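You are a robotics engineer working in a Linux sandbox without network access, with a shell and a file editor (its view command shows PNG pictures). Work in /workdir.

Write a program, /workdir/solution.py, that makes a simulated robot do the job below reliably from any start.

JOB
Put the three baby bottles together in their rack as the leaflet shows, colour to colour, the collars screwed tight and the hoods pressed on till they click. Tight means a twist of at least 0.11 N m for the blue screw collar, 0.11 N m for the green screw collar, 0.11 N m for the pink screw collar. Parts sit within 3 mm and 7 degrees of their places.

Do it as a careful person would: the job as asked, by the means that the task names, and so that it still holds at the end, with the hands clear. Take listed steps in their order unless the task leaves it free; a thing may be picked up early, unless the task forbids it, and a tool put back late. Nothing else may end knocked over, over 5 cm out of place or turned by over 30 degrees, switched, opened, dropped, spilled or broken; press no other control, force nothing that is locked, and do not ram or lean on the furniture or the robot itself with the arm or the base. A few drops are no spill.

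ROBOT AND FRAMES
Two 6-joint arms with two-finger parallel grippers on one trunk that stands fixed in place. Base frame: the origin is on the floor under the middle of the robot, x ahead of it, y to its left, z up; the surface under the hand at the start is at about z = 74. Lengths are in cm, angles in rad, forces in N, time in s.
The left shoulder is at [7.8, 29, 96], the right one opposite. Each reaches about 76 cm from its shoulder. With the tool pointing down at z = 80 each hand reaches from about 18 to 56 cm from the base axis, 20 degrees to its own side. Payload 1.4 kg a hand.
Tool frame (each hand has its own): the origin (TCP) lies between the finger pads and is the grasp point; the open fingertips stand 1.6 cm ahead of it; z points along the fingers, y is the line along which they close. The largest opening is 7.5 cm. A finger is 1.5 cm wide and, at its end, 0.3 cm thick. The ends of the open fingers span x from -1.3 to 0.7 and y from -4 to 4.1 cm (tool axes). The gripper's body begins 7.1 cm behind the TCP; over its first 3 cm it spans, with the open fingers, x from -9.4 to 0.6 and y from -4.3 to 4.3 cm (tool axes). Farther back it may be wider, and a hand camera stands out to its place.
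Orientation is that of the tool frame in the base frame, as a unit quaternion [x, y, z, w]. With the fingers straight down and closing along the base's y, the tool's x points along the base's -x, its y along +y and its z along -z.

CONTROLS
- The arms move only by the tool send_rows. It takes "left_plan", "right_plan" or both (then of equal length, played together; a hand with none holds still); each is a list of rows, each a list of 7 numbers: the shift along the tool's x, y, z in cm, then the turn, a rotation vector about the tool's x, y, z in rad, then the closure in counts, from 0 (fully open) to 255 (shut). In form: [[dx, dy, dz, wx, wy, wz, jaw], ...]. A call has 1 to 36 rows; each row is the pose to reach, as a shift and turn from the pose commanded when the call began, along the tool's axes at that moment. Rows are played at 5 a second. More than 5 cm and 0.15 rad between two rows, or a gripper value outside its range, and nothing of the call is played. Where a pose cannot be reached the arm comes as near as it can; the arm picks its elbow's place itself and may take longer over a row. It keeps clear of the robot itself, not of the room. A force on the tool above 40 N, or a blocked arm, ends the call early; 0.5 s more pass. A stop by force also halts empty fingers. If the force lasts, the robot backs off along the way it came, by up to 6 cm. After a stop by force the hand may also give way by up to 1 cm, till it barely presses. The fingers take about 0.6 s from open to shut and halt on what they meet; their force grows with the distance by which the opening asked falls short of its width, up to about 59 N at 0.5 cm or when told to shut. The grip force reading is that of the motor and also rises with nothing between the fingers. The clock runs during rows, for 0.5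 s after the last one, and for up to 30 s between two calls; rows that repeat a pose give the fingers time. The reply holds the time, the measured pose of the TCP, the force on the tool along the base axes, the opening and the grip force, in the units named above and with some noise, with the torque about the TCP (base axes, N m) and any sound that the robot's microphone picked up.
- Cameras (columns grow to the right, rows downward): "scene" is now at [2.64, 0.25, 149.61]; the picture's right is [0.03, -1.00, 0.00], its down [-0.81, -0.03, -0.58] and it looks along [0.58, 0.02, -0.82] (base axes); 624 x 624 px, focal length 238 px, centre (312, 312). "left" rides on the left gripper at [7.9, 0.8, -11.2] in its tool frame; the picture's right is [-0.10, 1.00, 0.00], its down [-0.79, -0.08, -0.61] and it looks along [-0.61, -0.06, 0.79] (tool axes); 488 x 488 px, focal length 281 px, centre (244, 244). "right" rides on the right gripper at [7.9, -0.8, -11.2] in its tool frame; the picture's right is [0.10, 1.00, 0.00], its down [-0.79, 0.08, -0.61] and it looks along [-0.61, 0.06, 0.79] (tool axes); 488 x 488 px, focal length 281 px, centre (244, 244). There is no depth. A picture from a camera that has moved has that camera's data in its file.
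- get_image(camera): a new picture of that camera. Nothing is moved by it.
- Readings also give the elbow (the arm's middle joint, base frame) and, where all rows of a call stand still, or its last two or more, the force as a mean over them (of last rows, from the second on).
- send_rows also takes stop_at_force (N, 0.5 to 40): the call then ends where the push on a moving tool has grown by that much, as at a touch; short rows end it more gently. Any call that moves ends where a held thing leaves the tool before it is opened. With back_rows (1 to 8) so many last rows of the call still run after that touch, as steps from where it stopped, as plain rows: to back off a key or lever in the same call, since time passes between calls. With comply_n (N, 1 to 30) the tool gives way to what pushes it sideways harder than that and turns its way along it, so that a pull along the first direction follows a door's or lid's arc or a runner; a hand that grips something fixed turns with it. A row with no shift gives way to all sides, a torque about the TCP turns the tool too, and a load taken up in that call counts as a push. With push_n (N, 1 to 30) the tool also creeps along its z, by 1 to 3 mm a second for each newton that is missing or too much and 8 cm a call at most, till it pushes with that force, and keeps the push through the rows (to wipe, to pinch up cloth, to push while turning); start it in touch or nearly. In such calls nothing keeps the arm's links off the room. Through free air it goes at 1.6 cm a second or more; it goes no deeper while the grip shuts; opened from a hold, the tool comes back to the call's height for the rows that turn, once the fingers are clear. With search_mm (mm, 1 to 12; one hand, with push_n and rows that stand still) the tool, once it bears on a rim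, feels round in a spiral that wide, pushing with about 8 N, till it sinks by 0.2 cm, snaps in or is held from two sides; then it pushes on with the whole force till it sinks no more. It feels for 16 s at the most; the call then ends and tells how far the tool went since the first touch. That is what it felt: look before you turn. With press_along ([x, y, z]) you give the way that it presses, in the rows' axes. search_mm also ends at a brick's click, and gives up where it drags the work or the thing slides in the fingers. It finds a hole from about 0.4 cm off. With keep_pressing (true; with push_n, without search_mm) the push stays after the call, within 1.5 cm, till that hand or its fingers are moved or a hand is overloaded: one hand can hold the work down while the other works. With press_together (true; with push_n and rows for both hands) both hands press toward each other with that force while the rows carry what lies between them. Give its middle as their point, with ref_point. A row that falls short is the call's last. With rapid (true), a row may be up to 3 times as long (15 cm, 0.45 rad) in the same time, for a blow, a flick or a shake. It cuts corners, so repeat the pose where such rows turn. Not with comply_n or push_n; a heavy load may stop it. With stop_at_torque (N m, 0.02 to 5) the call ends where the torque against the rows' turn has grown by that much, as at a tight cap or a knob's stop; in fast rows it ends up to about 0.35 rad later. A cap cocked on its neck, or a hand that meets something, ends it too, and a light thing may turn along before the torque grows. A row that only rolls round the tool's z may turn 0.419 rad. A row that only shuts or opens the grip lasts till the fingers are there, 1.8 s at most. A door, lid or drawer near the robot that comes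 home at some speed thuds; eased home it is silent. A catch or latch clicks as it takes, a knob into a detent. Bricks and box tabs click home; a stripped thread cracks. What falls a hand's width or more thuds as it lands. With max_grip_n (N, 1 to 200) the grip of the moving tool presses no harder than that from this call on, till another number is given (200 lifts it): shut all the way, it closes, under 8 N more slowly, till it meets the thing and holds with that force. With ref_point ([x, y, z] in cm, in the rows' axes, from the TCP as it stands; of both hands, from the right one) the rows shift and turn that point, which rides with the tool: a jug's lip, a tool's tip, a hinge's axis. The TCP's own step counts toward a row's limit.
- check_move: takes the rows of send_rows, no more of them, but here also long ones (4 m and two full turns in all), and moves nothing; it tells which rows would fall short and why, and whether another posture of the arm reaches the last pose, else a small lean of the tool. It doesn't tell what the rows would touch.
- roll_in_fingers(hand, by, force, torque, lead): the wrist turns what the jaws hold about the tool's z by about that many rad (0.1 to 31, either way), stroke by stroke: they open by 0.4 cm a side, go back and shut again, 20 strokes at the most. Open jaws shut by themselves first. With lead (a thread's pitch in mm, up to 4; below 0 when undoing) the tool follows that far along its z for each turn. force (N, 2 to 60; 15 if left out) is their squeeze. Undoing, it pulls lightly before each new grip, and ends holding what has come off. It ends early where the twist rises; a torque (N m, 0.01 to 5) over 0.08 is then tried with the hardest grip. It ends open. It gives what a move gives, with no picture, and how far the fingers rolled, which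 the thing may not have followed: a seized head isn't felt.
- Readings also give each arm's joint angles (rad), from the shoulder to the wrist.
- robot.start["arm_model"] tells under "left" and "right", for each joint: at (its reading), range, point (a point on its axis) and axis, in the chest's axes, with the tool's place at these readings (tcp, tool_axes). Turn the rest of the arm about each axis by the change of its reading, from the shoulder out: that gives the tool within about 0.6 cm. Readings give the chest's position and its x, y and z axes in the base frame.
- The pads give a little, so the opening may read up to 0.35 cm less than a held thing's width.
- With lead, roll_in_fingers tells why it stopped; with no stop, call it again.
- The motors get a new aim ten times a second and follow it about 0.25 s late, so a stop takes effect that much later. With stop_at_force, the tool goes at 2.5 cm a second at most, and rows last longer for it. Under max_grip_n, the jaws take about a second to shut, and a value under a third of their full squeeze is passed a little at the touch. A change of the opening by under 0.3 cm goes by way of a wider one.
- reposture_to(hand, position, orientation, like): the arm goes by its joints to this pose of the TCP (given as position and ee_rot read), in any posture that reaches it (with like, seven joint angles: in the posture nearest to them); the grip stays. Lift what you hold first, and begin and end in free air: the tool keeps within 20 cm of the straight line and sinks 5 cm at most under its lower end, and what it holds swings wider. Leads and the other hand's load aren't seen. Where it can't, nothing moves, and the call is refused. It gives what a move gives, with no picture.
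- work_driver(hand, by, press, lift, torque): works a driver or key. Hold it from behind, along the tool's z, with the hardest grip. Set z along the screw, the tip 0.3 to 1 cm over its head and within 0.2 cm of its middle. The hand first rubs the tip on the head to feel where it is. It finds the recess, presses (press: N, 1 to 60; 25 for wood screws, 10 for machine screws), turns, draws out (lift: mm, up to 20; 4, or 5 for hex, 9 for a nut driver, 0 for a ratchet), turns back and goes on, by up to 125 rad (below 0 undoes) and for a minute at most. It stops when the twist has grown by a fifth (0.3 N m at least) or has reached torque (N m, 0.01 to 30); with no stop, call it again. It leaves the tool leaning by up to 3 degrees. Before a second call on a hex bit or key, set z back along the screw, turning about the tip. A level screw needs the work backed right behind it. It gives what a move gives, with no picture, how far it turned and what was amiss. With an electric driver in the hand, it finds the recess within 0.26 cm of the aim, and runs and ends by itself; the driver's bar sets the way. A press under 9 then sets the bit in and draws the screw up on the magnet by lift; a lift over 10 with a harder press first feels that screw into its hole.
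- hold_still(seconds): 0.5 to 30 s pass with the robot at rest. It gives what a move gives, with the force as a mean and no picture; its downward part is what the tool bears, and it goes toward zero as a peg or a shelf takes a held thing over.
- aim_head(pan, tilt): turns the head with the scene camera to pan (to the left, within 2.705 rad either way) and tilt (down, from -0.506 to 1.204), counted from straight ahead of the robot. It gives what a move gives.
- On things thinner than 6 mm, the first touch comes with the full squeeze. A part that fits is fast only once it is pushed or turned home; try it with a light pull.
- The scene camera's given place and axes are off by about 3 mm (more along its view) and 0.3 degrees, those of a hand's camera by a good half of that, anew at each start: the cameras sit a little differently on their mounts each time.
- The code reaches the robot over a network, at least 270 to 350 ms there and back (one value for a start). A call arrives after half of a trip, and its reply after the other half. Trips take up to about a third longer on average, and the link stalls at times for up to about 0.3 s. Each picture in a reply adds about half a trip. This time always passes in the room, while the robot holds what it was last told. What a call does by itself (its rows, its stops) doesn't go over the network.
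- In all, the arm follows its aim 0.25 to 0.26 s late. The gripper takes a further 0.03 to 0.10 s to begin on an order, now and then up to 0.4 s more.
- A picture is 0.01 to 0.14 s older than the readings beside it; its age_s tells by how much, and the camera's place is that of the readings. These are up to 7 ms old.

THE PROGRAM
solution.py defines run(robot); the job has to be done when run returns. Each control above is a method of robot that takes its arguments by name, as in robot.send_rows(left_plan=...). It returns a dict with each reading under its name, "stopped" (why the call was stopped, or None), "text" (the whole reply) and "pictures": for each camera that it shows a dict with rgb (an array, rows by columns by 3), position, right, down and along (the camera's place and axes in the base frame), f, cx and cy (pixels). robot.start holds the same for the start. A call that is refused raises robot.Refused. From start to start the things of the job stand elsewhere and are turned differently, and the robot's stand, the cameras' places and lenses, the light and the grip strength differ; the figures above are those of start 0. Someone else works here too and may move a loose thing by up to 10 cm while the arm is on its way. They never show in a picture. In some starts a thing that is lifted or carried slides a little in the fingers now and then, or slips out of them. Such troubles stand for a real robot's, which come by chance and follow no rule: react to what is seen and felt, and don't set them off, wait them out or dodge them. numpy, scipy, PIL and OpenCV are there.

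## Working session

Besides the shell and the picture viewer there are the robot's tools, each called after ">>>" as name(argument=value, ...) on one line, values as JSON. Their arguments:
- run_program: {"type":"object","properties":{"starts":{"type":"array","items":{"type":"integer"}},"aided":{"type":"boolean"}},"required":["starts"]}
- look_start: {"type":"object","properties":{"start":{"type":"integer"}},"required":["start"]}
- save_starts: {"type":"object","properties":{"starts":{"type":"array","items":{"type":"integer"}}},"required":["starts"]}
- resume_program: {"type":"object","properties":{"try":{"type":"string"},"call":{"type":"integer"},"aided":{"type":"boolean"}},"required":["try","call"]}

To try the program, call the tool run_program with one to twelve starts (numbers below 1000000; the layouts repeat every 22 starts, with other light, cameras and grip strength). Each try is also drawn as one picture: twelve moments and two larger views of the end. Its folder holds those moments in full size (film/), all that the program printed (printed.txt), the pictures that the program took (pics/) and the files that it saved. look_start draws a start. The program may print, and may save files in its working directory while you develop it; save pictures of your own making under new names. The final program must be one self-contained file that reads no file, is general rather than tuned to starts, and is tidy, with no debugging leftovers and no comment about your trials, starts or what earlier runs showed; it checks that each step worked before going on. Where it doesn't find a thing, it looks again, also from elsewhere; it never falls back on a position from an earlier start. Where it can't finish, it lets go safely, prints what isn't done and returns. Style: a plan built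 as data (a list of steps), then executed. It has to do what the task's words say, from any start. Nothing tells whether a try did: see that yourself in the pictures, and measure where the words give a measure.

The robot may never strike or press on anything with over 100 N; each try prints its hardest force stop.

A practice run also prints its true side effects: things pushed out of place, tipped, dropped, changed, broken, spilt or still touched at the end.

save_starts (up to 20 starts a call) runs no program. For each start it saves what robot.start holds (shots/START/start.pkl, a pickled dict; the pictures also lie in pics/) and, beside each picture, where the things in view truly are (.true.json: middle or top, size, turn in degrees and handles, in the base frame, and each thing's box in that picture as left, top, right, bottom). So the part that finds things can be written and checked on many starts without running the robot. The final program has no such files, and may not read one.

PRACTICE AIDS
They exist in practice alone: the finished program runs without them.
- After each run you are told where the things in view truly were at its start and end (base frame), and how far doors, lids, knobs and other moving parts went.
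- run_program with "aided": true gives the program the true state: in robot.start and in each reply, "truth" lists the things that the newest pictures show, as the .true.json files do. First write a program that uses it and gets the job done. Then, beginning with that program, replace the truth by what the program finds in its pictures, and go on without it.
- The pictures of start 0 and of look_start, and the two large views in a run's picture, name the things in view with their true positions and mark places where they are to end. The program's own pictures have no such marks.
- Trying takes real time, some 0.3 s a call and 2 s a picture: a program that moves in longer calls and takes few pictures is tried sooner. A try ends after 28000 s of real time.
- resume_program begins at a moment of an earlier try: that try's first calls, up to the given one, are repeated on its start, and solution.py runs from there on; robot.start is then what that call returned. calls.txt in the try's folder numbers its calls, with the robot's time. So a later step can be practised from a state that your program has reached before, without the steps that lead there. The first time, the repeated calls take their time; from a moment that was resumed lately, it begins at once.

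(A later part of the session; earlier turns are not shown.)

```bash
cd /workdir && ls src && wc -l src/* && cat src/80_job.py
```

```text
10_geometry.py
20_shapes.py
30_view.py
40_fit.py
45_find.py
50_arm.py
60_world.py
70_planner.py
80_job.py
90_run.py
   170 src/10_geometry.py
   199 src/20_shapes.py
   199 src/30_view.py
   136 src/40_fit.py
   184 src/45_find.py
   253 src/50_arm.py
   246 src/60_world.py
   234 src/70_planner.py
   536 src/80_job.py
    52 src/90_run.py
  2209 total
# ---------------------------------------------------------------------------
# The skills: finding, picking, putting, screwing and pressing, each with its check.
# ---------------------------------------------------------------------------

PARTS = Counter([(kind, colour if kind in ("bottle", "collar", "hood") else None)
                 for kind in ("collar", "hood", "insert", "bottle", "teat", "tube") for colour in COLOURS])

# What each part rests on, and how high above the foot of that.
SEATS = {"tube": ("bottle", 2.0), "insert": ("tube", 8.07), "teat": ("tube", 7.97), "collar": ("bottle", 9.3), "hood": ("collar", 1.95)}
THREAD_DEPTH = 0.65

# Rounds of pictures by either hand: a point (from the rack, toward the hand's own side), distance, lean and side.
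ROUNDS = [
    [(-7, 10, 40, 0, 0), (-18, 24, 34, -10, 0), (-8, 42, 40, 0, 0), (20, 40, 40, 10, 0), (8, 22, 38, 20, 0), (0, 10, 42, 50, 25)],
    [(-16, 12, 30, 0, 0), (-14, 44, 30, 0, -30), (12, 48, 30, 20, -30), (22, 34, 30, 40, 30), (10, 8, 30, 35, 0)],
]
CLOSE_LOOKS = [(34, 5, 0), (30, 30, 35), (30, 30, -35)]

# The rim that a part has to pass: its height over the seat, the leeway there, and the height below which the part is in.
Rim = namedtuple("Rim", "height leeway passed")
RIMS = {"bottle": Rim(2.0, 0.3, 1.62), "tube": Rim(2.2, 0.5, 2.7), "insert": Rim(0.85, 0.16, 0.45),
        "teat": Rim(1.8, 0.2, 0.45), "collar": Rim(1.8, 0.25, 0.35), "hood": Rim(0.7, 0.2, 0.42)}
DIPS, WRIGGLE_PRESS = 8, 2

# How well a part has to show in its seat to count as there; the clear ones show faintly.
PROOFS = {"bottle": 0.3, "tube": 0.15, "insert": 0.45, "teat": 0.42, "collar": 0.4, "hood": 0.42}

# How far from a shoulder the squat parts can be gripped, and how they are dragged from farther away.
FARTHEST = {"collar": 69.0, "hood": 69.5}
FINGERTIP = np.array([0, 0, 1.6])
DRAG, DRAG_PRESS, NEAREST_DRAG = 6.0, 3, 50

# Spreads of a pose (cm and rad) after what may have happened to it.
SURVEYED = np.array([0.45, 0.45, 0.12, 0.07, 0.07, 0.07])
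NUDGED = np.array([0.25, 0.25, 0.05, 0.04, 0.04, 0.05])
LET_GO = np.array([0.14, 0.14, 0.2, 0.015, 0.015, 0.001])
COCKED = np.array([0.3, 0.3, 0.5, 0.2, 0.2, 0.001])
SEATED = np.array([0.1, 0.1, 0.02, 0.004, 0.004, 0.001])
PINCHED = np.array([0.12, 0.1, 0.12, 0.035, 0.025, 0.035])
CARRIED = np.array([0.02, 0.015, 0.02, 0.005, 0.005, 0.005])
SLID = np.array([0.4, 0.1, 0.4, 0.06, 0.17, 0.06])

GRIPS = {"bottle": 40, "tube": 22, "insert": 35, "teat": 35, "collar": 40, "hood": 35}
SCREW_GRIP, SCREW_PRESS, TIGHT_TWIST = 45, 16, 0.25
HOOD_PRESSES = (8, 14, 20, 26)


def change(a, b, height):
    """How far the point at this height on the axis lies apart in two poses, and how far the axes are turned."""
    return norm(pos(a @ shift(0, 0, height)) - pos(b @ shift(0, 0, height))), angle_between(a[:3, 2], b[:3, 2])


class Job:
    def __init__(self, robot):
        self.robot, self.world = robot, World(robot)
        self.stacks = {colour: {} for colour in COLOURS}
        self.last_seen, self.approached = None, set()

    # Finding.

    def survey(self):
        world = self.world
        for arm in world.arms:
            world.park(arm)
        for pan, tilt in ((0, 1.0), (0.25, 0.85), (-0.25, 0.85)):
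            self.robot.aim_head(pan=pan, tilt=tilt)
            if world.furnish(world.view()):
                return self.search()
        raise Trouble("the rack is not to be seen")

    def loose(self):
        return [thing for thing in self.world.things if thing.kind in SHAPES and not thing.seated and not thing.holder]

    def missing(self):
        return PARTS - Counter((thing.kind, thing.colour) for thing in self.world.things)

    def search(self):
        """Look for the parts that are missing or turn out to have moved: first where one was last seen, then all over the table."""
        world, rack, views = self.world, pos(self.world.rack.local), []
        tours = [[(arm, rack + [x, y * arm.side, 0], far, lean, turn * arm.side) for arm in world.arms for x, y, far, lean, turn in looks]
                 for looks in ROUNDS]
        if self.last_seen is not None:
            spot = self.last_seen * [1, 1, 0] + TABLE * UP
            tours.insert(0, [(world.nearer_arm(spot), spot, *look) for look in CLOSE_LOOKS])
        self.last_seen = None
        for tour in tours:
            expected, found = Counter(), Counter()
            with world.wary(height=SHAPES["bottle"].height):
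                scene = world.view()
                for arm, *look in tour:
                    world.park(arm.partner)
                    if fit := world.peer(arm, *look):
                        views = views[-15:] + [fit.view]
                        expected.update(fit.count)
                        found.update({thing: count * fit.support[thing] for thing, count in fit.count.items()})
            for thing in self.loose():
                if expected[thing] > 25 and found[thing] < 0.4 * expected[thing]:
                    world.things.remove(thing)
            finder = Finder([scene] + views, world.furniture, world.things, world.spots(0.6))
            for (kind, colour), count in self.missing().items():
                for thing in finder.find(kind, colour, count, 0.36 if tour is tours[-1] else 0.42):
                    world.add(thing, world.leeway(thing, SURVEYED))
            if not self.missing():
                return

    def forget(self, thing, trouble):
        self.last_seen = thing.middle()
        if thing.holder:
            thing.holder.held = None
        self.world.things.remove(thing)
        raise Trouble(f"the {thing} {trouble}")

    def finder_round(self, thing, views, radius):
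        steps = np.arange(-radius, radius + 0.1, 0.5)
        return Finder(views, self.world.furniture, [other for other in self.world.things if other is not thing and not other.holder],
                      thing.middle() + grid(steps, steps, [0]))

    def relocate(self, thing, pose):
        """Put a part at a new pose, spun about its axis as it was before, so that a planned grip stays near."""
        old = inv(pose) @ thing.local
        thing.local = pose @ rot(2, np.arctan2(old[1, 0] - old[0, 1], old[0, 0] + old[1, 1]))
        self.world.estimate.reset(thing, thing.scatter(self.world.leeway(thing, NUDGED)))

    def inspect(self, thing):
        """From one side, a part that lies may look like one that stands on its head: make it out from three."""
        world, arm = self.world, self.world.nearer_arm(thing.middle())
        world.park(arm.partner)
        thing.inspections += 1
        if views := [fit.view for turn in (-45, 0, 45) if (fit := world.peer(arm, thing.middle(), 21, 35, turn))]:
            for match in self.finder_round(thing, views, 2.5).find(thing.kind, thing.colour, 1, 0.42):
                self.relocate(thing, match.local)

    def seek(self, thing, view, radius, least):
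        """Move a thing to a clearly better match within radius, if there is one. Returns the score where it then lies."""
        finder = self.finder_round(thing, [view], radius)
        for match in finder.find(thing.kind, thing.colour, 1, max(least, finder.score(thing, [view]) + 0.02 + 0.05 * thing.inspections)):
            apart, turned = change(thing.local, match.local, thing.shape.height / 2)
            if apart > 0.8 or (turned < rad(150) and (apart > 0.4 or turned > rad(10))):
                self.relocate(thing, match.local)
            finder.known.remove(match)
        return finder.score(thing, [view])

    def confirm(self, arm, thing):
        """Look at a loose part from close by: do it and its neighbours lie as expected?"""
        world = self.world
        before = {other: other.local for other in self.loose()}
        fit = world.look(arm, thing, world.leeway(thing, NUDGED), either_way=thing.inspections < 2)
        if fit.support[thing] < 0.85 and self.seek(thing, fit.view, 2, 0.36) < 0.33 and self.seek(thing, fit.view, 13, 0.45) < 0.33:
            self.forget(thing, "is not where it was")
        for other in before:
            if other is not thing and fit.count[other] > 20 and fit.support[other] < 0.35:
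                self.seek(other, fit.view, 13, 0.5)
        apart, turned = change(before[thing], thing.local, thing.shape.height / 2)
        if turned > rad(35):
            self.inspect(thing)
        return apart < 1 and turned < rad(10) and all(norm(pos(pose) - pos(other.local)) < 2 for other, pose in before.items())

    # Taking a part to its seat.

    def seat_of(self, kind, colour):
        if kind == "bottle":
            return shift(pos(self.world.rack.local @ shift(0, (1 - COLOURS.index(colour)) * RING_PITCH, PLATE.height)))
        under, height = SEATS[kind]
        stack = self.stacks[colour]
        top = [part for part in stack.values() if part.kind != kind][-1]
        return shift(*(stack[under].middle() + top.middle())[:2] / 2, stack[under].local[2, 3] + height)

    def sits(self, thing, colour, above=0.4):
        """Whether a part stands on its seat, or at most so far above it."""
        miss = thing.point(thing.shape.ball[0]) - pos(self.seat_of(thing.kind, colour)) - thing.shape.ball[0] * UP
        return norm(miss[:2]) < 0.7 and -0.8 < miss[2] < above and angle_between(thing.pose()[:3, 2], UP) < rad(8 + 2 * above)

    def planner(self, thing, colour):
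        return Planner(self.world, thing, self.seat_of(thing.kind, colour), list(self.stacks[colour].values()))

    def part_for(self, kind, colour):
        """The part that goes to this seat; like parts are shared out so that their ways are easy."""
        def candidates():
            return [thing for thing in self.world.things if thing.kind == kind and thing.colour in (None, colour) and not thing.seated]

        if not candidates() or self.last_seen is not None:
            self.search()
        things = candidates()
        if not things:
            raise Trouble(f"no {kind} was found for the {colour} bottle")
        if len(things) == 1:
            return things[0]
        seats = [colour] + [other for other in COLOURS if other != colour and kind not in self.stacks[other] and SEATS[kind][0] in self.stacks[other]]
        costs = [[min(self.planner(thing, seat).cheapest()[0], 15) for thing in things] for seat in seats[:len(things)]]
        return things[linear_sum_assignment(np.multiply(costs, [[1.1]] + [[1]] * (len(costs) - 1)))[1][0]]

    def fallen_in(self, kind, colour):
        """The part that was lost on its way into this seat, if it has dropped into it or lies cocked on it."""
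        world, seat, own = self.world, self.seat_of(kind, colour), colour if (kind, colour) in PARTS else None
        if (kind, colour) in self.approached and self.missing()[kind, own]:
            self.approached.remove((kind, colour))
            arm, last_seen, self.last_seen = world.nearer_arm(pos(seat)), self.last_seen, None
            world.park(arm.partner)
            thing = world.add(Thing(kind, seat, own), LET_GO)
            with suppress(Trouble):
                self.check_seat(arm, thing, colour, lost=True)
                return thing
            self.last_seen = last_seen

    def seat(self, kind, colour):
        thing = self.fallen_in(kind, colour) or self.part_for(kind, colour)
        if not thing.holder and abs(angle_between(thing.pose()[:3, 2], UP) - rad(STANCES[kind][0][0])) > rad(30):
            self.inspect(thing)
        for _ in range(15):
            if thing.seated:
                self.stacks[colour][kind] = thing
                return
            far = 0 if thing.holder else norm((thing.middle() - self.world.nearer_arm(thing.middle()).base)[:2])
            leg = far < FARTHEST.get(kind, np.inf) and self.planner(thing, colour).first_leg()
            if not leg and far < NEAREST_DRAG:
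                raise Trouble(f"no grip takes the {thing} to its seat")
            if not leg:
                self.draw_near(thing)
            elif not thing.holder:
                self.pick(thing, leg)
            elif not leg.final:
                self.set_down(thing, leg)
            else:
                self.set_in(thing, leg, colour)
        raise Trouble(f"the {thing} does not get to its seat")

    def put_aside(self, thing):
        for _ in range(6):
            leg = Planner(self.world, thing).first_leg()
            if not leg:
                break
            if not thing.holder:
                self.pick(thing, leg)
            elif self.set_down(thing, leg):
                return
        raise Trouble(f"the {thing} does not get to a free spot")

    def secure(self, kind, colour):
        """Move the parts that could roll over the table's edge farther in, before anything stirs them."""
        for thing in [thing for thing in self.loose() if thing.kind == kind]:
            ball = inv(self.world.rack.local) @ thing.pose() @ shift(0, 0, thing.shape.ball[0])
            if ball[0, 3] < FRONT_EDGE + 2.5 and abs(ball[2, 2]) < 0.8:
                with self.world.wary(berth=0.25):
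                    self.put_aside(thing)

    def draw_near(self, thing):
        """Drag a part toward the robot with shut fingertips that bear on the far side of its top."""
        world, arm = self.world, self.world.nearer_arm(thing.middle())
        out = unit((thing.middle() - arm.base) * [1, 1, 0])

        def goal(choice, back=0, height=0):
            share, lean, spin, roll = choice.T
            points = apply(thing.pose(), np.vstack([thing.shape.rims, thing.shape.skin]))
            crown = points[points[:, 2] > points[:, 2].max() - 0.7]
            top = np.r_[(crown.min(0) + crown.max(0))[:2] / 2, crown[:, 2].max() + 0.3 + height]
            return (shift(top + np.multiply.outer(share * ((crown - top) @ out).max() - back, out)) @ rot(2, np.arctan2(out[1], out[0]) + spin)
                    @ rot(1, np.pi - lean) @ rot(2, roll) @ shift(-FINGERTIP))

        def choose(rolls):
            choices = grid(np.linspace(0.2, 1.15, 15), rad(np.arange(35, 82, 3)), rad(np.arange(-8, 9, 4)), rolls)
            q, margin = arm.solve(np.array([goal(choices), goal(choices, DRAG), goal(choices, 0, 2.5), goal(choices, 1, 3.5)]))
            able = margin.min(0) > 0.03
            if not able.any():
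                raise Trouble(f"the {thing} is out of reach")
            return choices[able][(hindrance(world, arm, q[:, able], 0, [thing]) + choices[able, :2] @ [-4.5, 3]).argmin()]

        choice = choose(rad([-90, 90]))
        world.park(arm.partner)
        world.travel(arm, goal(choice, 1, 3.5), 0)
        if not self.confirm(arm, thing):
            return
        choice = choose(choice[3:])
        arm.follow(arm.straight(goal(choice, 0, 1.5)))
        arm.settle(goal(choice, 0, 1.5), 0.25, 0.6, 2)
        world.look(arm, thing, world.leeway(thing, 0.2 * NUDGED))
        arm.dip(FINGERTIP, [1.5, 2.0])
        arm.sweep(arm.solve(np.array([goal(choice, back) for back in np.linspace(0, DRAG, 13)]))[0], DRAG_PRESS)
        arm.relax()
        arm.withdraw(4 * UP)
        thing.local = shift(-0.7 * DRAG * out) @ thing.local
        world.look(arm, thing, world.leeway(thing, np.r_[2, 2, NUDGED[2:]]))
        self.confirm(arm, thing)

    def spread_for(self, arm, tools, width, ignore):
        """An opening that leaves the fingers room both to the part and to its neighbours."""
        q = arm.solve(np.array(tools)[:, None])[0]
        return min(np.minimum(OPEN, opening(width) + np.array([0, 0.35, 0.7])),
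                   key=lambda spread: hindrance(self.world, arm, q, spread, ignore)[0] + 2 * crowding((spread - width) / 2))

    def pick(self, thing, leg):
        world, arm = self.world, leg.arm

        def goal(back=np.inf):
            tool = thing.pose() @ leg.grip
            way = approach(tool, apply(thing.pose(), thing.shape.rims))
            return shift(way * min(1, back / norm(way))) @ tool

        world.park(arm.partner)
        world.travel(arm, goal(), self.spread_for(arm, [goal(0), goal(1.5), goal(3)], leg.width, [thing]))
        if not self.confirm(arm, thing):
            return
        arm.follow(arm.straight(goal(1.2)))
        before = thing.local
        if world.look(arm, thing, world.leeway(thing, 0.2 * NUDGED)).support[thing] < 0.3 or change(before, thing.local, leg.grip[2, 3])[0] > 0.8:
            return arm.withdraw(pos(goal()) - pos(arm.tool()))
        arm.follow(arm.straight(goal(0), 0.5), free=False)
        arm.settle(goal(0), 0.15, 0.12, 2, free=False)
        arm.close(GRIPS[thing.kind])
        if not leg.width - 0.42 < arm.width < leg.width + 0.5:
            arm.open(opening(max(leg.width, arm.width)))
            arm.withdraw(pos(goal()) - pos(arm.tool()))
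            self.forget(thing, "was missed by the fingers")
        world.attach(arm, thing, PINCHED)
        arm.doubt = leg.doubt
        arm.withdraw(LIFT * UP)
        self.check_hold(arm, fresh=True)

    def check_hold(self, arm, before=None, fresh=False):
        """See that the part is still between the fingers, and how it sits there; whether that is as before."""
        thing = arm.held
        before = thing.local if before is None else before
        if arm.width < max(0.3, 0.45 * arm.gripped):
            self.forget(thing, "slipped out of the fingers")
        for _ in range(2):
            if self.world.look(arm, thing, CARRIED, (SLID, 2.5 * SLID), either_way=fresh).support[thing] > 0.4:
                apart, turned = change(before, thing.local, thing.shape.height / 2)
                return apart < 0.5 and turned < rad(7)
        raise Trouble(f"the {thing} cannot be made out in the fingers")

    def release(self, arm, pose, spread):
        """Let go of a part that will come to rest at pose, and lift the hand clear of it."""
        thing = arm.held
        arm.open(self.spread_for(arm, [arm.tool()], arm.width + 0.1, [other for other in self.world.things if other.seated and
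                                                                      norm((other.middle() - thing.middle())[:2]) < 2]))
        self.world.detach(arm, pose, spread)
        arm.withdraw((apply(pose, thing.shape.rims)[:, 2].max() + 3.2 - arm.tool()[2, 3]) * UP)

    def set_down(self, thing, leg):
        world, arm = self.world, leg.arm
        world.travel(arm, shift(LIFT * UP) @ leg.target @ inv(thing.local))
        if self.check_hold(arm):
            arm.follow(arm.straight(shift(leg.fall * UP) @ leg.target @ inv(thing.local), 0.7), free=False)
            self.release(arm, leg.rest, world.leeway(Thing(thing.kind, leg.rest), NUDGED))
        return not thing.holder

    def set_in(self, thing, leg, colour):
        """Lower a part into its seat and let go; it stays held if it has slid in the fingers."""
        world, arm, planned = self.world, leg.arm, thing.local
        first, *others = STATIONS[thing.kind]

        def goal(back, height):
            return over_seat(self.seat_of(thing.kind, colour) @ leg.target @ inv(thing.local), back, height)

        self.approached.add((thing.kind, colour))
        world.travel(arm, goal(*first))
        arm.work = thing
        for station in others:
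            if not self.check_hold(arm, planned):
                return
            arm.follow(arm.straight(goal(*station), 1.5))
        if self.enter(thing, leg, colour, goal):
            self.release(arm, self.seat_of(thing.kind, colour), LET_GO)
            return self.check_seat(arm, thing, colour)
        arm.withdraw(first[1] * UP)
        if self.check_hold(arm, planned):
            raise Trouble(f"the {thing} does not go into its seat")

    def check_seat(self, arm, thing, colour, lost=False):
        """See that a part is in its seat, in case of doubt from other sides; one that lies cocked there stays loose."""
        world, seat, least = self.world, self.seat_of(thing.kind, colour), max(PROOFS[thing.kind], 0.34 * lost)
        for turn in (None, 30, -30)[lost:]:
            if turn:
                thing.local = seat
                world.estimate.reset(thing, thing.scatter(LET_GO))
                world.peer(arm, thing.middle(), 20, 45, turn)
            fit = world.look(arm, thing, 0 * LET_GO, (COCKED, 2 * COCKED))
            seen = fit.support[thing] > 0.3 and self.finder_round(thing, [fit.view], 0).score(thing, [fit.view]) > least
            aslant = turn or angle_between(fit.view.eye - thing.middle(), UP) > rad(30)
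            if thing.clicked or (seen and aslant and self.sits(thing, colour)):
                return self.fasten(thing, seat[2, 3])
        if not seen:
            self.forget(thing, "did not stay in its seat")

    def enter(self, thing, leg, colour, goal):
        """Dip a part where the opening is likeliest, wriggle it while that gets it deeper, and begin anew after a miss; whether it went in."""
        arm, rim, hover, planned = leg.arm, RIMS[thing.kind], STATIONS[thing.kind][-1][1], thing.local
        sight = unit(arm.tool()[:2, :3] @ [-0.61, 0, 0.79])
        spots = grid(*[np.linspace(-1, 1, 35)] * 2)
        odds = (1 + (spots @ sight / 0.4) ** 2 + (spots @ (sight[::-1] * [1, -1]) / 0.2) ** 2) ** -3
        takes = np.exp(-(norm(spots - spots[:, None]) / rim.leeway) ** 2)

        def offset():
            return thing.point(0) - pos(self.seat_of(thing.kind, colour))

        self.check_hold(arm)
        for _ in range(DIPS):
            aim, (way, turn) = np.r_[spots[(takes @ odds).argmax()], 0], arm.arc(pos(thing.local))
            for _ in range(2):
                before = offset()
                arm.settle(shift(aim + way * (hover - rim.height)) @ goal(0, rim.height), 0.45 * rim.leeway, 0.35, 5, pos(thing.local), way)
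                if norm(offset() - before) < 0.6:
                    break
                self.check_hold(arm)
            tried, lowest = offset() - way * (offset()[2] - rim.height), max(leg.fall, rim.height - 0.8) - 0.2
            arm.dip(pos(thing.local), offset()[2] - np.linspace(rim.height + 0.15, lowest, 3 if rim.height - lowest > 0.7 else 2))
            height = np.inf
            while True:
                steady = self.check_hold(arm, planned)
                if thing.clicked or self.sits(thing, colour, max(rim.passed, leg.fall + 0.25)):
                    if steady and offset()[2] > leg.fall + 0.4:
                        arm.follow(arm.straight(shift(tried * [1, 1, 0]) @ goal(0, leg.fall + 0.1), 0.5), free=False)
                    return True
                if not steady:
                    return False
                if offset()[2] > height - 0.25 or norm(offset()[:2]) > 0.8:
                    break
                height = offset()[2]
                arm.wriggle(shift(aim if height > rim.height - 0.3 else 0 * aim) @ goal(0, max(height - 1.2, leg.fall)), WRIGGLE_PRESS)
            odds *= 1 - 0.8 * takes[norm(spots - tried[:2]).argmin()]
            arm.follow(arm.q + np.outer([0.6, 1], turn) * (hover - offset()[2]), rest=0)
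        return False

    def fasten(self, thing, height):
        thing.local, thing.seated = shift(*thing.point(thing.shape.ball[0])[:2], height), True
        self.world.estimate.reset(thing, thing.scatter(SEATED))

    # Working on a seated part.

    def stance_at(self, colour, kind, grips, width, spans):
        """The easiest of these grips on a seated part, with an arm and a run of spins that turns clockwise."""
        world, stack, choices = self.world, self.stacks[colour], []
        for arm in world.arms:
            for grip in grips:
                q, costs = effort(arm, shift(pos(stack[kind].local) + np.outer([0, 5], UP))[:, None] @ rot(2, SPINS) @ grip)
                costs += hindrance(world, arm, q, width, list(stack.values()))
                for span in spans:
                    runs = np.arange(len(SPINS))[:, None] - np.arange(span)
                    worth = costs[runs].max(1) + costs[runs].mean(1) + 100 / span
                    choices.append((worth.min(), arm, grip, runs[worth.argmin()] * SPINS[1]))
        cost, arm, grip, spins = min(choices, key=lambda choice: choice[0])
        if np.isinf(cost):
            raise Trouble(f"no hand gets at the {colour} {kind}")
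        world.park(arm.partner)
        return arm, grip, spins

    def screw(self, kind, colour):
        """Turn the collar stroke by stroke, pressing so that the bottle stays put, till it is down and twice resists."""
        world, collar, spread = self.world, self.stacks[colour][kind], 6.8
        arm, grip, spins = self.stance_at(colour, kind, pinch_pose(1.45, 0.7, rad(np.arange(0, 49, 8))), spread, (10, 13, 16, 19, 22))

        def goal(spin, height=0):
            return shift(pos(collar.local) + height * UP) @ rot(2, spin) @ grip

        world.travel(arm, goal(spins[0], 5), spread)
        world.look(arm)
        arm.follow(arm.straight(goal(spins[0])))
        firm, home = 0, self.seat_of(kind, colour)[2, 3] - THREAD_DEPTH
        for _ in range(int(2 * np.pi * 4.5 / (spins[0] - spins[-1]))):
            if firm >= 2:
                arm.follow(arm.straight(goal(spins[0], 5)))
                world.look(arm, collar, [0.03, 0.03, 0.3, 0.005, 0.005, 0])
                if collar.local[2, 3] < home + 0.05 + 0.1 * min(firm, 5):
                    self.fasten(collar, home)
                    return arm.withdraw(2 * UP)
                arm.follow(arm.straight(goal(spins[0])))
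            world.look(arm, collar, [0.03, 0.03, 0.15, 0.005, 0.005, 0])
            arm.settle(goal(spins[0]), 0.15, 0.25, 2)
            arm.close(SCREW_GRIP)
            if abs(arm.width - 2 * collar.shape.radius) > 0.6:
                raise Trouble(f"the fingers missed the {collar}")
            arm.sweep(arm.solve(goal(spins))[0], SCREW_PRESS)
            firm = firm + 1 if arm.torque[2] > TIGHT_TWIST else 0
            arm.relax()
            arm.open(spread)
            arm.follow(arm.solve(goal(spins[::-1]))[0])
        raise Trouble(f"the {collar} does not come tight")

    def press(self, kind, colour):
        """Push on the top of the hood with shut fingertips, harder and harder, till it clicks."""
        world, hood = self.world, self.stacks[colour][kind]
        if hood.clicked:
            return
        grips = pinch_pose(hood.shape.height, 1.6, rad(np.arange(0, 49, 8))) @ shift(-0.5, 0, 0)
        arm, grip, (spin,) = self.stance_at(colour, kind, grips, 0, (1,))

        def goal(height):
            return shift(pos(hood.local) + height * UP) @ rot(2, spin) @ grip

        world.travel(arm, goal(4), 0)
        arm.work = hood
        world.look(arm)
        arm.follow(arm.straight(goal(1.3)))
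        arm.settle(goal(1.3), 0.15, 0.3, 2)
        arm.follow(arm.straight(goal(0), 0.4), free=False)
        q, last = arm.solve(goal(-0.2))[0], 0
        for force in HOOD_PRESSES:
            if not hood.clicked:
                arm.follow([q] * 4, np.outer(np.linspace(last, force, 5)[1:], arm.load(q, -UP)), free=False)
                last = force
        arm.withdraw(4 * UP)
        if not hood.clicked:
            raise Trouble(f"the {hood} does not click home")

    def let_go(self, arm):
        """Lower a part by feel onto a free patch of the table, and open the fingers there."""
        world, spots = self.world, self.world.spots(3, margin=-4)
        out = spots - arm.base
        (q,), costs = effort(arm, shift(spots + 3 * UP)[None] @ rot(2, np.arctan2(out[:, 1], out[:, 0])) @ rot(1, np.pi - 0.3))
        low = q[(costs - 2 * world.clearances(arm, q, OPEN)[:, 1:].min(1, initial=FAR)).argmin()]
        world.park(arm.partner)
        world.travel(arm, low - 0.3 * SHOULDER)
        arm.dip(np.zeros(3), np.arange(1, arm.tool()[2, 3] - TABLE - 2.2, 0.8))
        arm.open(OPEN)
        self.last_seen = pos(arm.tool())
        world.things.remove(arm.held)
        arm.held = None
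        arm.withdraw(10 * UP)

    def free_hands(self):
        """After trouble: set down what is still held, open the fingers and lift the hands off the work."""
        for arm in self.world.arms:
            if arm.held:
                with suppress(Trouble):
                    arm.close(GRIPS[arm.held.kind])
                    self.check_hold(arm)
                    self.put_aside(arm.held)
            if arm.held:
                self.let_go(arm)
            elif arm.tool()[2, 3] < TABLE + 20:
                if arm.jaw == 255:
                    arm.open(opening(arm.width))
                arm.withdraw(5 * UP)

    def finish(self):
        for arm in self.world.arms:
            self.world.park(arm)
```

```bash
cd /workdir && cat src/60_world.py && cat src/90_run.py
```

```text
# ---------------------------------------------------------------------------
# The world: the things, the room round them and ways that keep clear of both.
# ---------------------------------------------------------------------------

ON_TABLE = np.array([1, 1, 0.02, 0.003, 0.003, 0.02])
FRONT_EDGE, FAR = -22.3, 4.0


class World:
    def __init__(self, robot):
        self.robot = robot
        self.estimate = Estimate()
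        self.arms = [Arm(robot, "left", 1), Arm(robot, "right", -1)]
        self.arms[0].partner, self.arms[1].partner = self.arms[::-1]
        self.head = Mount()
        self.things, self.furniture, self.room, self.walls = [], [], [], []
        self.floor, self.berth = TABLE, 0
        self.random = np.random.default_rng(0)
        self.estimate.reset(self.head, np.r_[0.3, 0.3, 0.4, rad([0.3] * 3)])
        for arm in self.arms:
            self.estimate.reset(arm, arm.error_prior())
            self.estimate.reset(arm.mount, np.r_[0.14, 0.14, 0.28, rad([0.17] * 3)])

    def add(self, thing, spread):
        self.things.append(thing)
        self.estimate.reset(thing, thing.scatter(spread))
        return thing

    def leeway(self, thing, spread):
        """The spread as it goes for a loose part: on the level, its height and its tilt are known."""
        return spread * ([1, 1, 0.2, 0.1, 0.1, 1] if on_the_level(thing.shape, thing.local, self.furniture) else 1)

    def furnish(self, view):
        """Find the rack, the two boards and the leaflet, and fence off the side wall; whether the rack was seen."""
        rings = [Piece(RING, (0, (1 - k) * RING_PITCH, 0), colour) for k, colour in enumerate(COLOURS)]
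        rack = Thing("rack", shift(48, 0, TABLE), pieces=[Piece(PLATE)] + rings)
        if find_flat(view, rack, 26) < 0.2:
            return False
        self.rack = self.add(rack, 0.3 * ON_TABLE)
        self.furniture = [rack]
        for side in (1, -1):
            posts = [Piece(POST, (k * POST_PITCH, 0, 0)) for k in (-1, 0, 1) if side > 0]
            board = Thing("board", rack.local @ shift(0, 30 * side, 0), pieces=[Piece(BOARD, body="board")] + posts)
            if find_flat(view, board, 10) > 0.2:
                self.furniture.append(self.add(board, 0.3 * ON_TABLE))
        fit = Fit(view, self.things, self.estimate)
        fit.refine((2, 2))
        fit.commit()
        self.walls = [(np.array([0, -1.0, 0]), -rack.local[1, 3] - 63)]
        self.leaflet = Thing("leaflet", rack.local @ shift(19.5, 0, 0.2) @ rot(1, rad(-61)) @ shift(15, 0, 0), pieces=[Piece(LEAFLET)])
        find_flat(view, self.leaflet, 18, 0.35)
        self.room.append(self.leaflet)
        return True

    def nearer_arm(self, point):
        return min(self.arms, key=lambda arm: norm(point - arm.base))

    def spots(self, step, margin=0):
        """Points all over the table round the furniture, but for those behind the leaflet."""
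        spots = apply(self.rack.local, grid(np.arange(FRONT_EDGE - 1.6 * margin, 35 + margin, step), np.arange(-62 - 4 * margin, 62 + 3 * margin, step), [0]))
        behind = apply(inv(self.leaflet.local), spots)
        return spots[(behind[:, 0] < -LEAFLET.half[0] - 0.5) | (abs(behind[:, 1]) > LEAFLET.half[1] + 1)]

    def view(self, arm=None):
        name = arm.name if arm else "scene"
        if arm:
            arm.age(self.estimate)
        return View(self.robot.get_image(camera=name)["pictures"][name], arm.mount if arm else self.head, arm)

    def align(self, view, doubted):
        """Fit a hand's picture; the doubted thing and others whose places are vague are searched for on their own."""
        fit = Fit(view, self.things, self.estimate)
        vague = [thing for thing in fit.things if thing is doubted or (thing.kind in SHAPES and len(fit.outlines[thing][0]) > 12 and
                 np.trace(self.estimate.of(thing)[:3, :3]) * view.scale(thing.middle()) ** 2 > 25)]
        if np.trace(self.estimate.of(view.mount)) > 0.05:
            fit.find_mount()
        fit.find_hand()
        fit.refine((4, 3), leave_out=vague)
        for thing in vague:
            fit.find_thing(thing)
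        fit.refine((3, 3))
        fit.trace()
        fit.refine((2, 2), least=0.3)
        return fit

    def second_guess(self, fit, doubted, item, cov, merit, flip=np.eye(4)):
        """Fit the picture again with item freer by cov, or the doubted thing flipped, and keep that fit if it is clearly better."""
        found, before = fit.total, self.estimate.cov.copy()
        fit.nudge(-found)
        if doubted:
            doubted.local = doubted.local @ flip
        self.estimate.loosen(item, cov)
        wider = self.align(fit.view, doubted)
        if merit(wider) > merit(fit) + 0.12:
            return wider
        wider.nudge(-wider.total)
        if doubted:
            doubted.local = doubted.local @ inv(flip)
        self.estimate.cov = before
        fit.nudge(found)
        return fit

    def look(self, arm, thing=None, spread=None, wider=(), either_way=False):
        """Correct the estimate by a picture. A thing may have moved by spread; if it matches poorly, by a wider one, or it is upside down."""
        def match(fit):
            return fit.support[thing]

        if thing:
            self.estimate.loosen(thing, thing.scatter(spread))
        fit = self.align(self.view(arm), thing)
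        if fit.quality() < 0.7:
            cov = 0.5 * arm.error_prior() + np.diag(np.r_[np.zeros(21), [0.4] * 3, [0.02] * 3] ** 2)
            fit = self.second_guess(fit, thing, arm, cov, Fit.quality)
        if either_way and match(fit) < 0.8 and abs(unit(thing.middle() - fit.view.eye) @ thing.pose()[:3, 2]) < np.cos(rad(25)):
            fit = self.second_guess(fit, thing, thing, thing.scatter(spread), match, shift(0, 0, thing.shape.height) @ rot(0, np.pi))
        for spread, enough in zip(wider, (0.78, 0.5)):
            if match(fit) < enough:
                fit = self.second_guess(fit, thing, thing, thing.scatter(spread), match)
        fit.commit()
        return fit

    @contextmanager
    def wary(self, height=0, berth=0):
        """For a while, the hands keep this high above the table, and this much farther from everything."""
        for arm in self.arms:
            self.park(arm)
        self.floor, self.berth = TABLE + height, berth
        try:
            yield
        finally:
            self.floor, self.berth = TABLE, 0

    def clearances(self, arm, q, width, held=None, ignore=()):
        """Gaps (cm) at the postures q: a column for the floor and one for each obstacle near; held are points in the tool's frame."""
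        fingers = finger_points(FINGER_POINTS, width)
        hand = np.vstack([fingers, arm.spheres[:, :3]] + ([] if held is None else [held]))
        centres, sizes = arm.links(q)
        points = np.concatenate([apply(arm.tool(q), hand), centres], 1)
        radii = np.r_[np.zeros(len(fingers)), arm.spheres[:, 3], np.zeros(len(hand) - len(fingers) - len(arm.spheres)), sizes] + self.berth
        gaps = [(points[..., 2] - self.floor - radii).min(1)]
        gaps += [(points @ normal - offset - radii * np.where(radii > 4, 1.5, 1)).min(1) for normal, offset in self.walls]
        gaps.append(arm.off_trunk(q, width))
        low, high = points.min((0, 1)), points.max((0, 1))
        for thing in self.things + self.room:
            if thing.holder or thing in ignore:
                continue
            gap = np.full(len(q), FAR)
            for piece in thing.pieces:
                shape, pose = piece.shape, thing.pose() @ piece.offset
                middle = apply(pose, shape.middle[None])[0]
                box = (abs(axes(pose)) @ shape.half if isinstance(shape, Slab) else shape.reach) + FAR
                if (middle + box + 6.5 > low).all() and (middle - box - 6.5 < high).all():
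                    which, point = np.nonzero(abs(points[..., 2] - middle[2]) - radii < np.max(box * UP))
                    near = (abs(points[which, point] - middle) - radii[point, None] < box).all(1)
                    which, point = which[near], point[near]
                    column = gaps[0] if thing in self.furniture and piece is thing.pieces[0] else gap
                    np.minimum.at(column, which, shape.distance(apply(inv(pose), points[which, point])) - radii[point])
            if gap.min() < FAR:
                gaps.append(gap)
        return np.minimum(np.stack(gaps, 1), FAR)

    def apart(self, arm, q):
        """The gap between an arm at the postures q and the other arm."""
        def bulk(arm, q):
            centres, sizes = arm.links(q)
            hand = apply(forward(arm.base, q), np.array([[0, 0, -1], [-4.4, 0, -7], [-4.4, 0, -14], [7, 0, -12]]))
            return np.concatenate([centres, hand], -2), np.r_[sizes, 5, 7, 4, 3.5]

        (mine, r), (theirs, s) = bulk(arm, q), bulk(arm.partner, arm.partner.q)
        return (norm(mine[:, :, None] - theirs) - r[:, None] - s).min((1, 2))

    def route(self, arm, goal, width):
        """Joint waypoints to goal that keep the arm and what it holds clear of everything."""
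        held = apply(arm.held.local, arm.held.shape.skin) if arm.held else None
        ends = self.clearances(arm, np.array([arm.q, goal]), width, held).min(1)

        def shortfall(way):
            way = np.vstack([arm.q, way])
            counts = [int(abs((b - a) * [60, 50, 45, 25, 20, 12]).sum() / 2.5) + 2 for a, b in zip(way[:-1], way[1:])]
            q = np.vstack([np.linspace(a, b, n) for a, b, n in zip(way[:-1], way[1:], counts)])
            tcp = pos(forward(arm.base, q))
            needed = np.minimum(2.5, np.minimum(ends[0] + 0.2 * norm(tcp - tcp[0]), ends[1] + 0.2 * norm(tcp - tcp[-1])) - 0.25)
            gaps = np.minimum(self.clearances(arm, q, width, held).min(1), self.apart(arm, q) - 1)
            return max((needed - gaps).max(), 0)

        def raised(q, height):
            lifted, margin = arm.solve(shift(0, 0, height) @ arm.tool(q))
            return lifted if margin > 0.05 else q - height / 55 * np.array([0, 1, 0, 0, 0, 0])

        ways = [[goal]]
        for a, b in sorted(grid([0, 4, 8, 13, 19], [0, 4, 8, 13, 19]).tolist(), key=sum)[1:]:
            ways.append([raised(arm.q, a)] * (a > 0) + [raised(goal, b)] * (b > 0) + [goal])
        for _ in range(40):
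            a, b = raised(arm.q, self.random.uniform(3, 15)), raised(goal, self.random.uniform(3, 15))
            via = (a + b) / 2 + self.random.normal(size=6) * [0.15, 0.3, 0.3, 0.3, 0.3, 0.5] - [0, 0.25, 0, 0, 0, 0]
            ways.append([a, np.clip(via, JOINT_LOW + [0, 0.1, 0.6, 0.1, 0.1, 0.1], JOINT_HIGH - 0.1), b, goal])
        tried = []
        for way in ways:
            tried.append(shortfall(way))
            if tried[-1] == 0:
                return way
        if min(tried) > 0.7:
            raise Trouble("no free way was found")
        return ways[int(np.argmin(tried))]

    def travel(self, arm, goal, width=None):
        """Go to a posture (or a pose of the tool) by a free way, the fingers opening to width meanwhile."""
        if goal.ndim == 2:
            goal, margin = arm.solve(goal)
            if margin < 0:
                raise Trouble("the place is out of reach")
        arm.anchor()
        path = arm.joint_path(self.route(arm, goal, max(arm.width, width or 0)))
        jaws = None if width is None else [arm.jaw] * (len(path) // 3) + [arm.jaw_for(width)] * (len(path) - len(path) // 3)
        arm.follow(path, jaws=jaws)

    def park(self, arm):
        posture = np.array([0.1 * arm.side, -0.45, 1.55, 1.35, 0, 0])
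        if abs(arm.q - posture).max() > 0.1:
            self.travel(arm, posture)

    def peer(self, arm, target, far, lean, turn):
        """Look at a point from about this distance, lean and side (degrees); None if no free posture does that."""
        choices = grid(np.arange(-20, 71, 5), np.arange(-60, 61, 15), far * np.array([0.85, 1, 1.15]))
        out, camera = target - arm.base, np.array([7.9, 0.8 * arm.side, -11.2])
        tools = (shift(target) @ rot(2, np.arctan2(out[1], out[0]) + rad(choices[:, 1])) @ rot(1, np.pi - rad(choices[:, 0]))
                 @ shift(-camera - choices[:, 2:] * unit(np.array([-0.3, -0.03 * arm.side, 0.95]))))
        q, margin = arm.solve(tools)
        order = np.argsort(abs(choices - [lean, turn, far]) @ [1, 0.7, 115 / far])
        for k in order[(margin[order] > 0.1) & (tools[order, 2, 3] > TABLE + 10)]:
            if self.clearances(arm, q[k:k + 1], OPEN).min() > 3.5 and self.apart(arm, q[k:k + 1])[0] > 3:
                with suppress(Trouble):
                    self.travel(arm, q[k], OPEN)
                return self.look(arm)

    def attach(self, arm, thing, spread):
        """A part goes with the fingers, which have pushed it to their middle."""
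        local = inv(arm.tool()) @ thing.local
        thing.local = shift(0, local[1, 2] * (pos(local) @ local[:3, 2]) - local[1, 3], 0) @ local
        thing.holder, thing.inspections, arm.held, arm.gripped = arm, 0, thing, arm.width
        self.estimate.reset(thing, thing.scatter(spread))

    def detach(self, arm, pose, spread):
        thing = arm.held
        thing.local, thing.holder, arm.held = pose, None, None
        self.estimate.reset(thing, thing.scatter(spread))
# ---------------------------------------------------------------------------
# The plan, in the leaflet's order, and its execution.
# ---------------------------------------------------------------------------

Step = namedtuple("Step", "skill kind colour")
LAYERS = [("seat", "bottle"), ("seat", "tube"), ("seat", "insert"), ("seat", "teat"),
          ("seat", "collar"), ("screw", "collar"), ("seat", "hood"), ("press", "hood")]
PLAN = [Step("secure", "tube", None)] + [Step(skill, kind, colour) for skill, kind in LAYERS for colour in COLOURS]
ATTEMPTS = 6


def attempt(job, skill, *arguments):
    """Carry out one skill; returns what went wrong, or None."""
    try:
        getattr(job, skill)(*arguments)
    except (Trouble, job.robot.Refused) as trouble:
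        return trouble


def execute(job, plan):
    """Work through the plan; a step that fails twice is put off till the end of its layer. Returns the steps not done."""
    waiting, failures, undone = list(plan), Counter(), []
    while waiting:
        step = waiting.pop(0)
        if any(other.colour == step.colour for other in undone):
            undone.append(step)
        elif trouble := attempt(job, *step):
            print(f"{step.skill} {step.kind} ({step.colour}): {trouble}")
            failures[step] += 1
            for arm in job.world.arms:
                arm.mishaps.append(arm.q)
            if attempt(job, "free_hands"):
                attempt(job, "free_hands")
            if failures[step] == ATTEMPTS:
                undone.append(step)
            else:
                waiting.insert(0 if failures[step] % 2 else sum(other[:2] == step[:2] for other in waiting), step)
        else:
            for arm in job.world.arms:
                arm.mishaps.clear()
    return undone


def run(robot):
    job = Job(robot)
    trouble = attempt(job, "survey")
    if trouble:
        print(f"survey: {trouble}")
    undone = execute(job, PLAN) if job.world.furniture else PLAN
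    attempt(job, "finish")
    for step in undone:
        print(f"not done: {step.skill} {step.kind} ({step.colour})")
```

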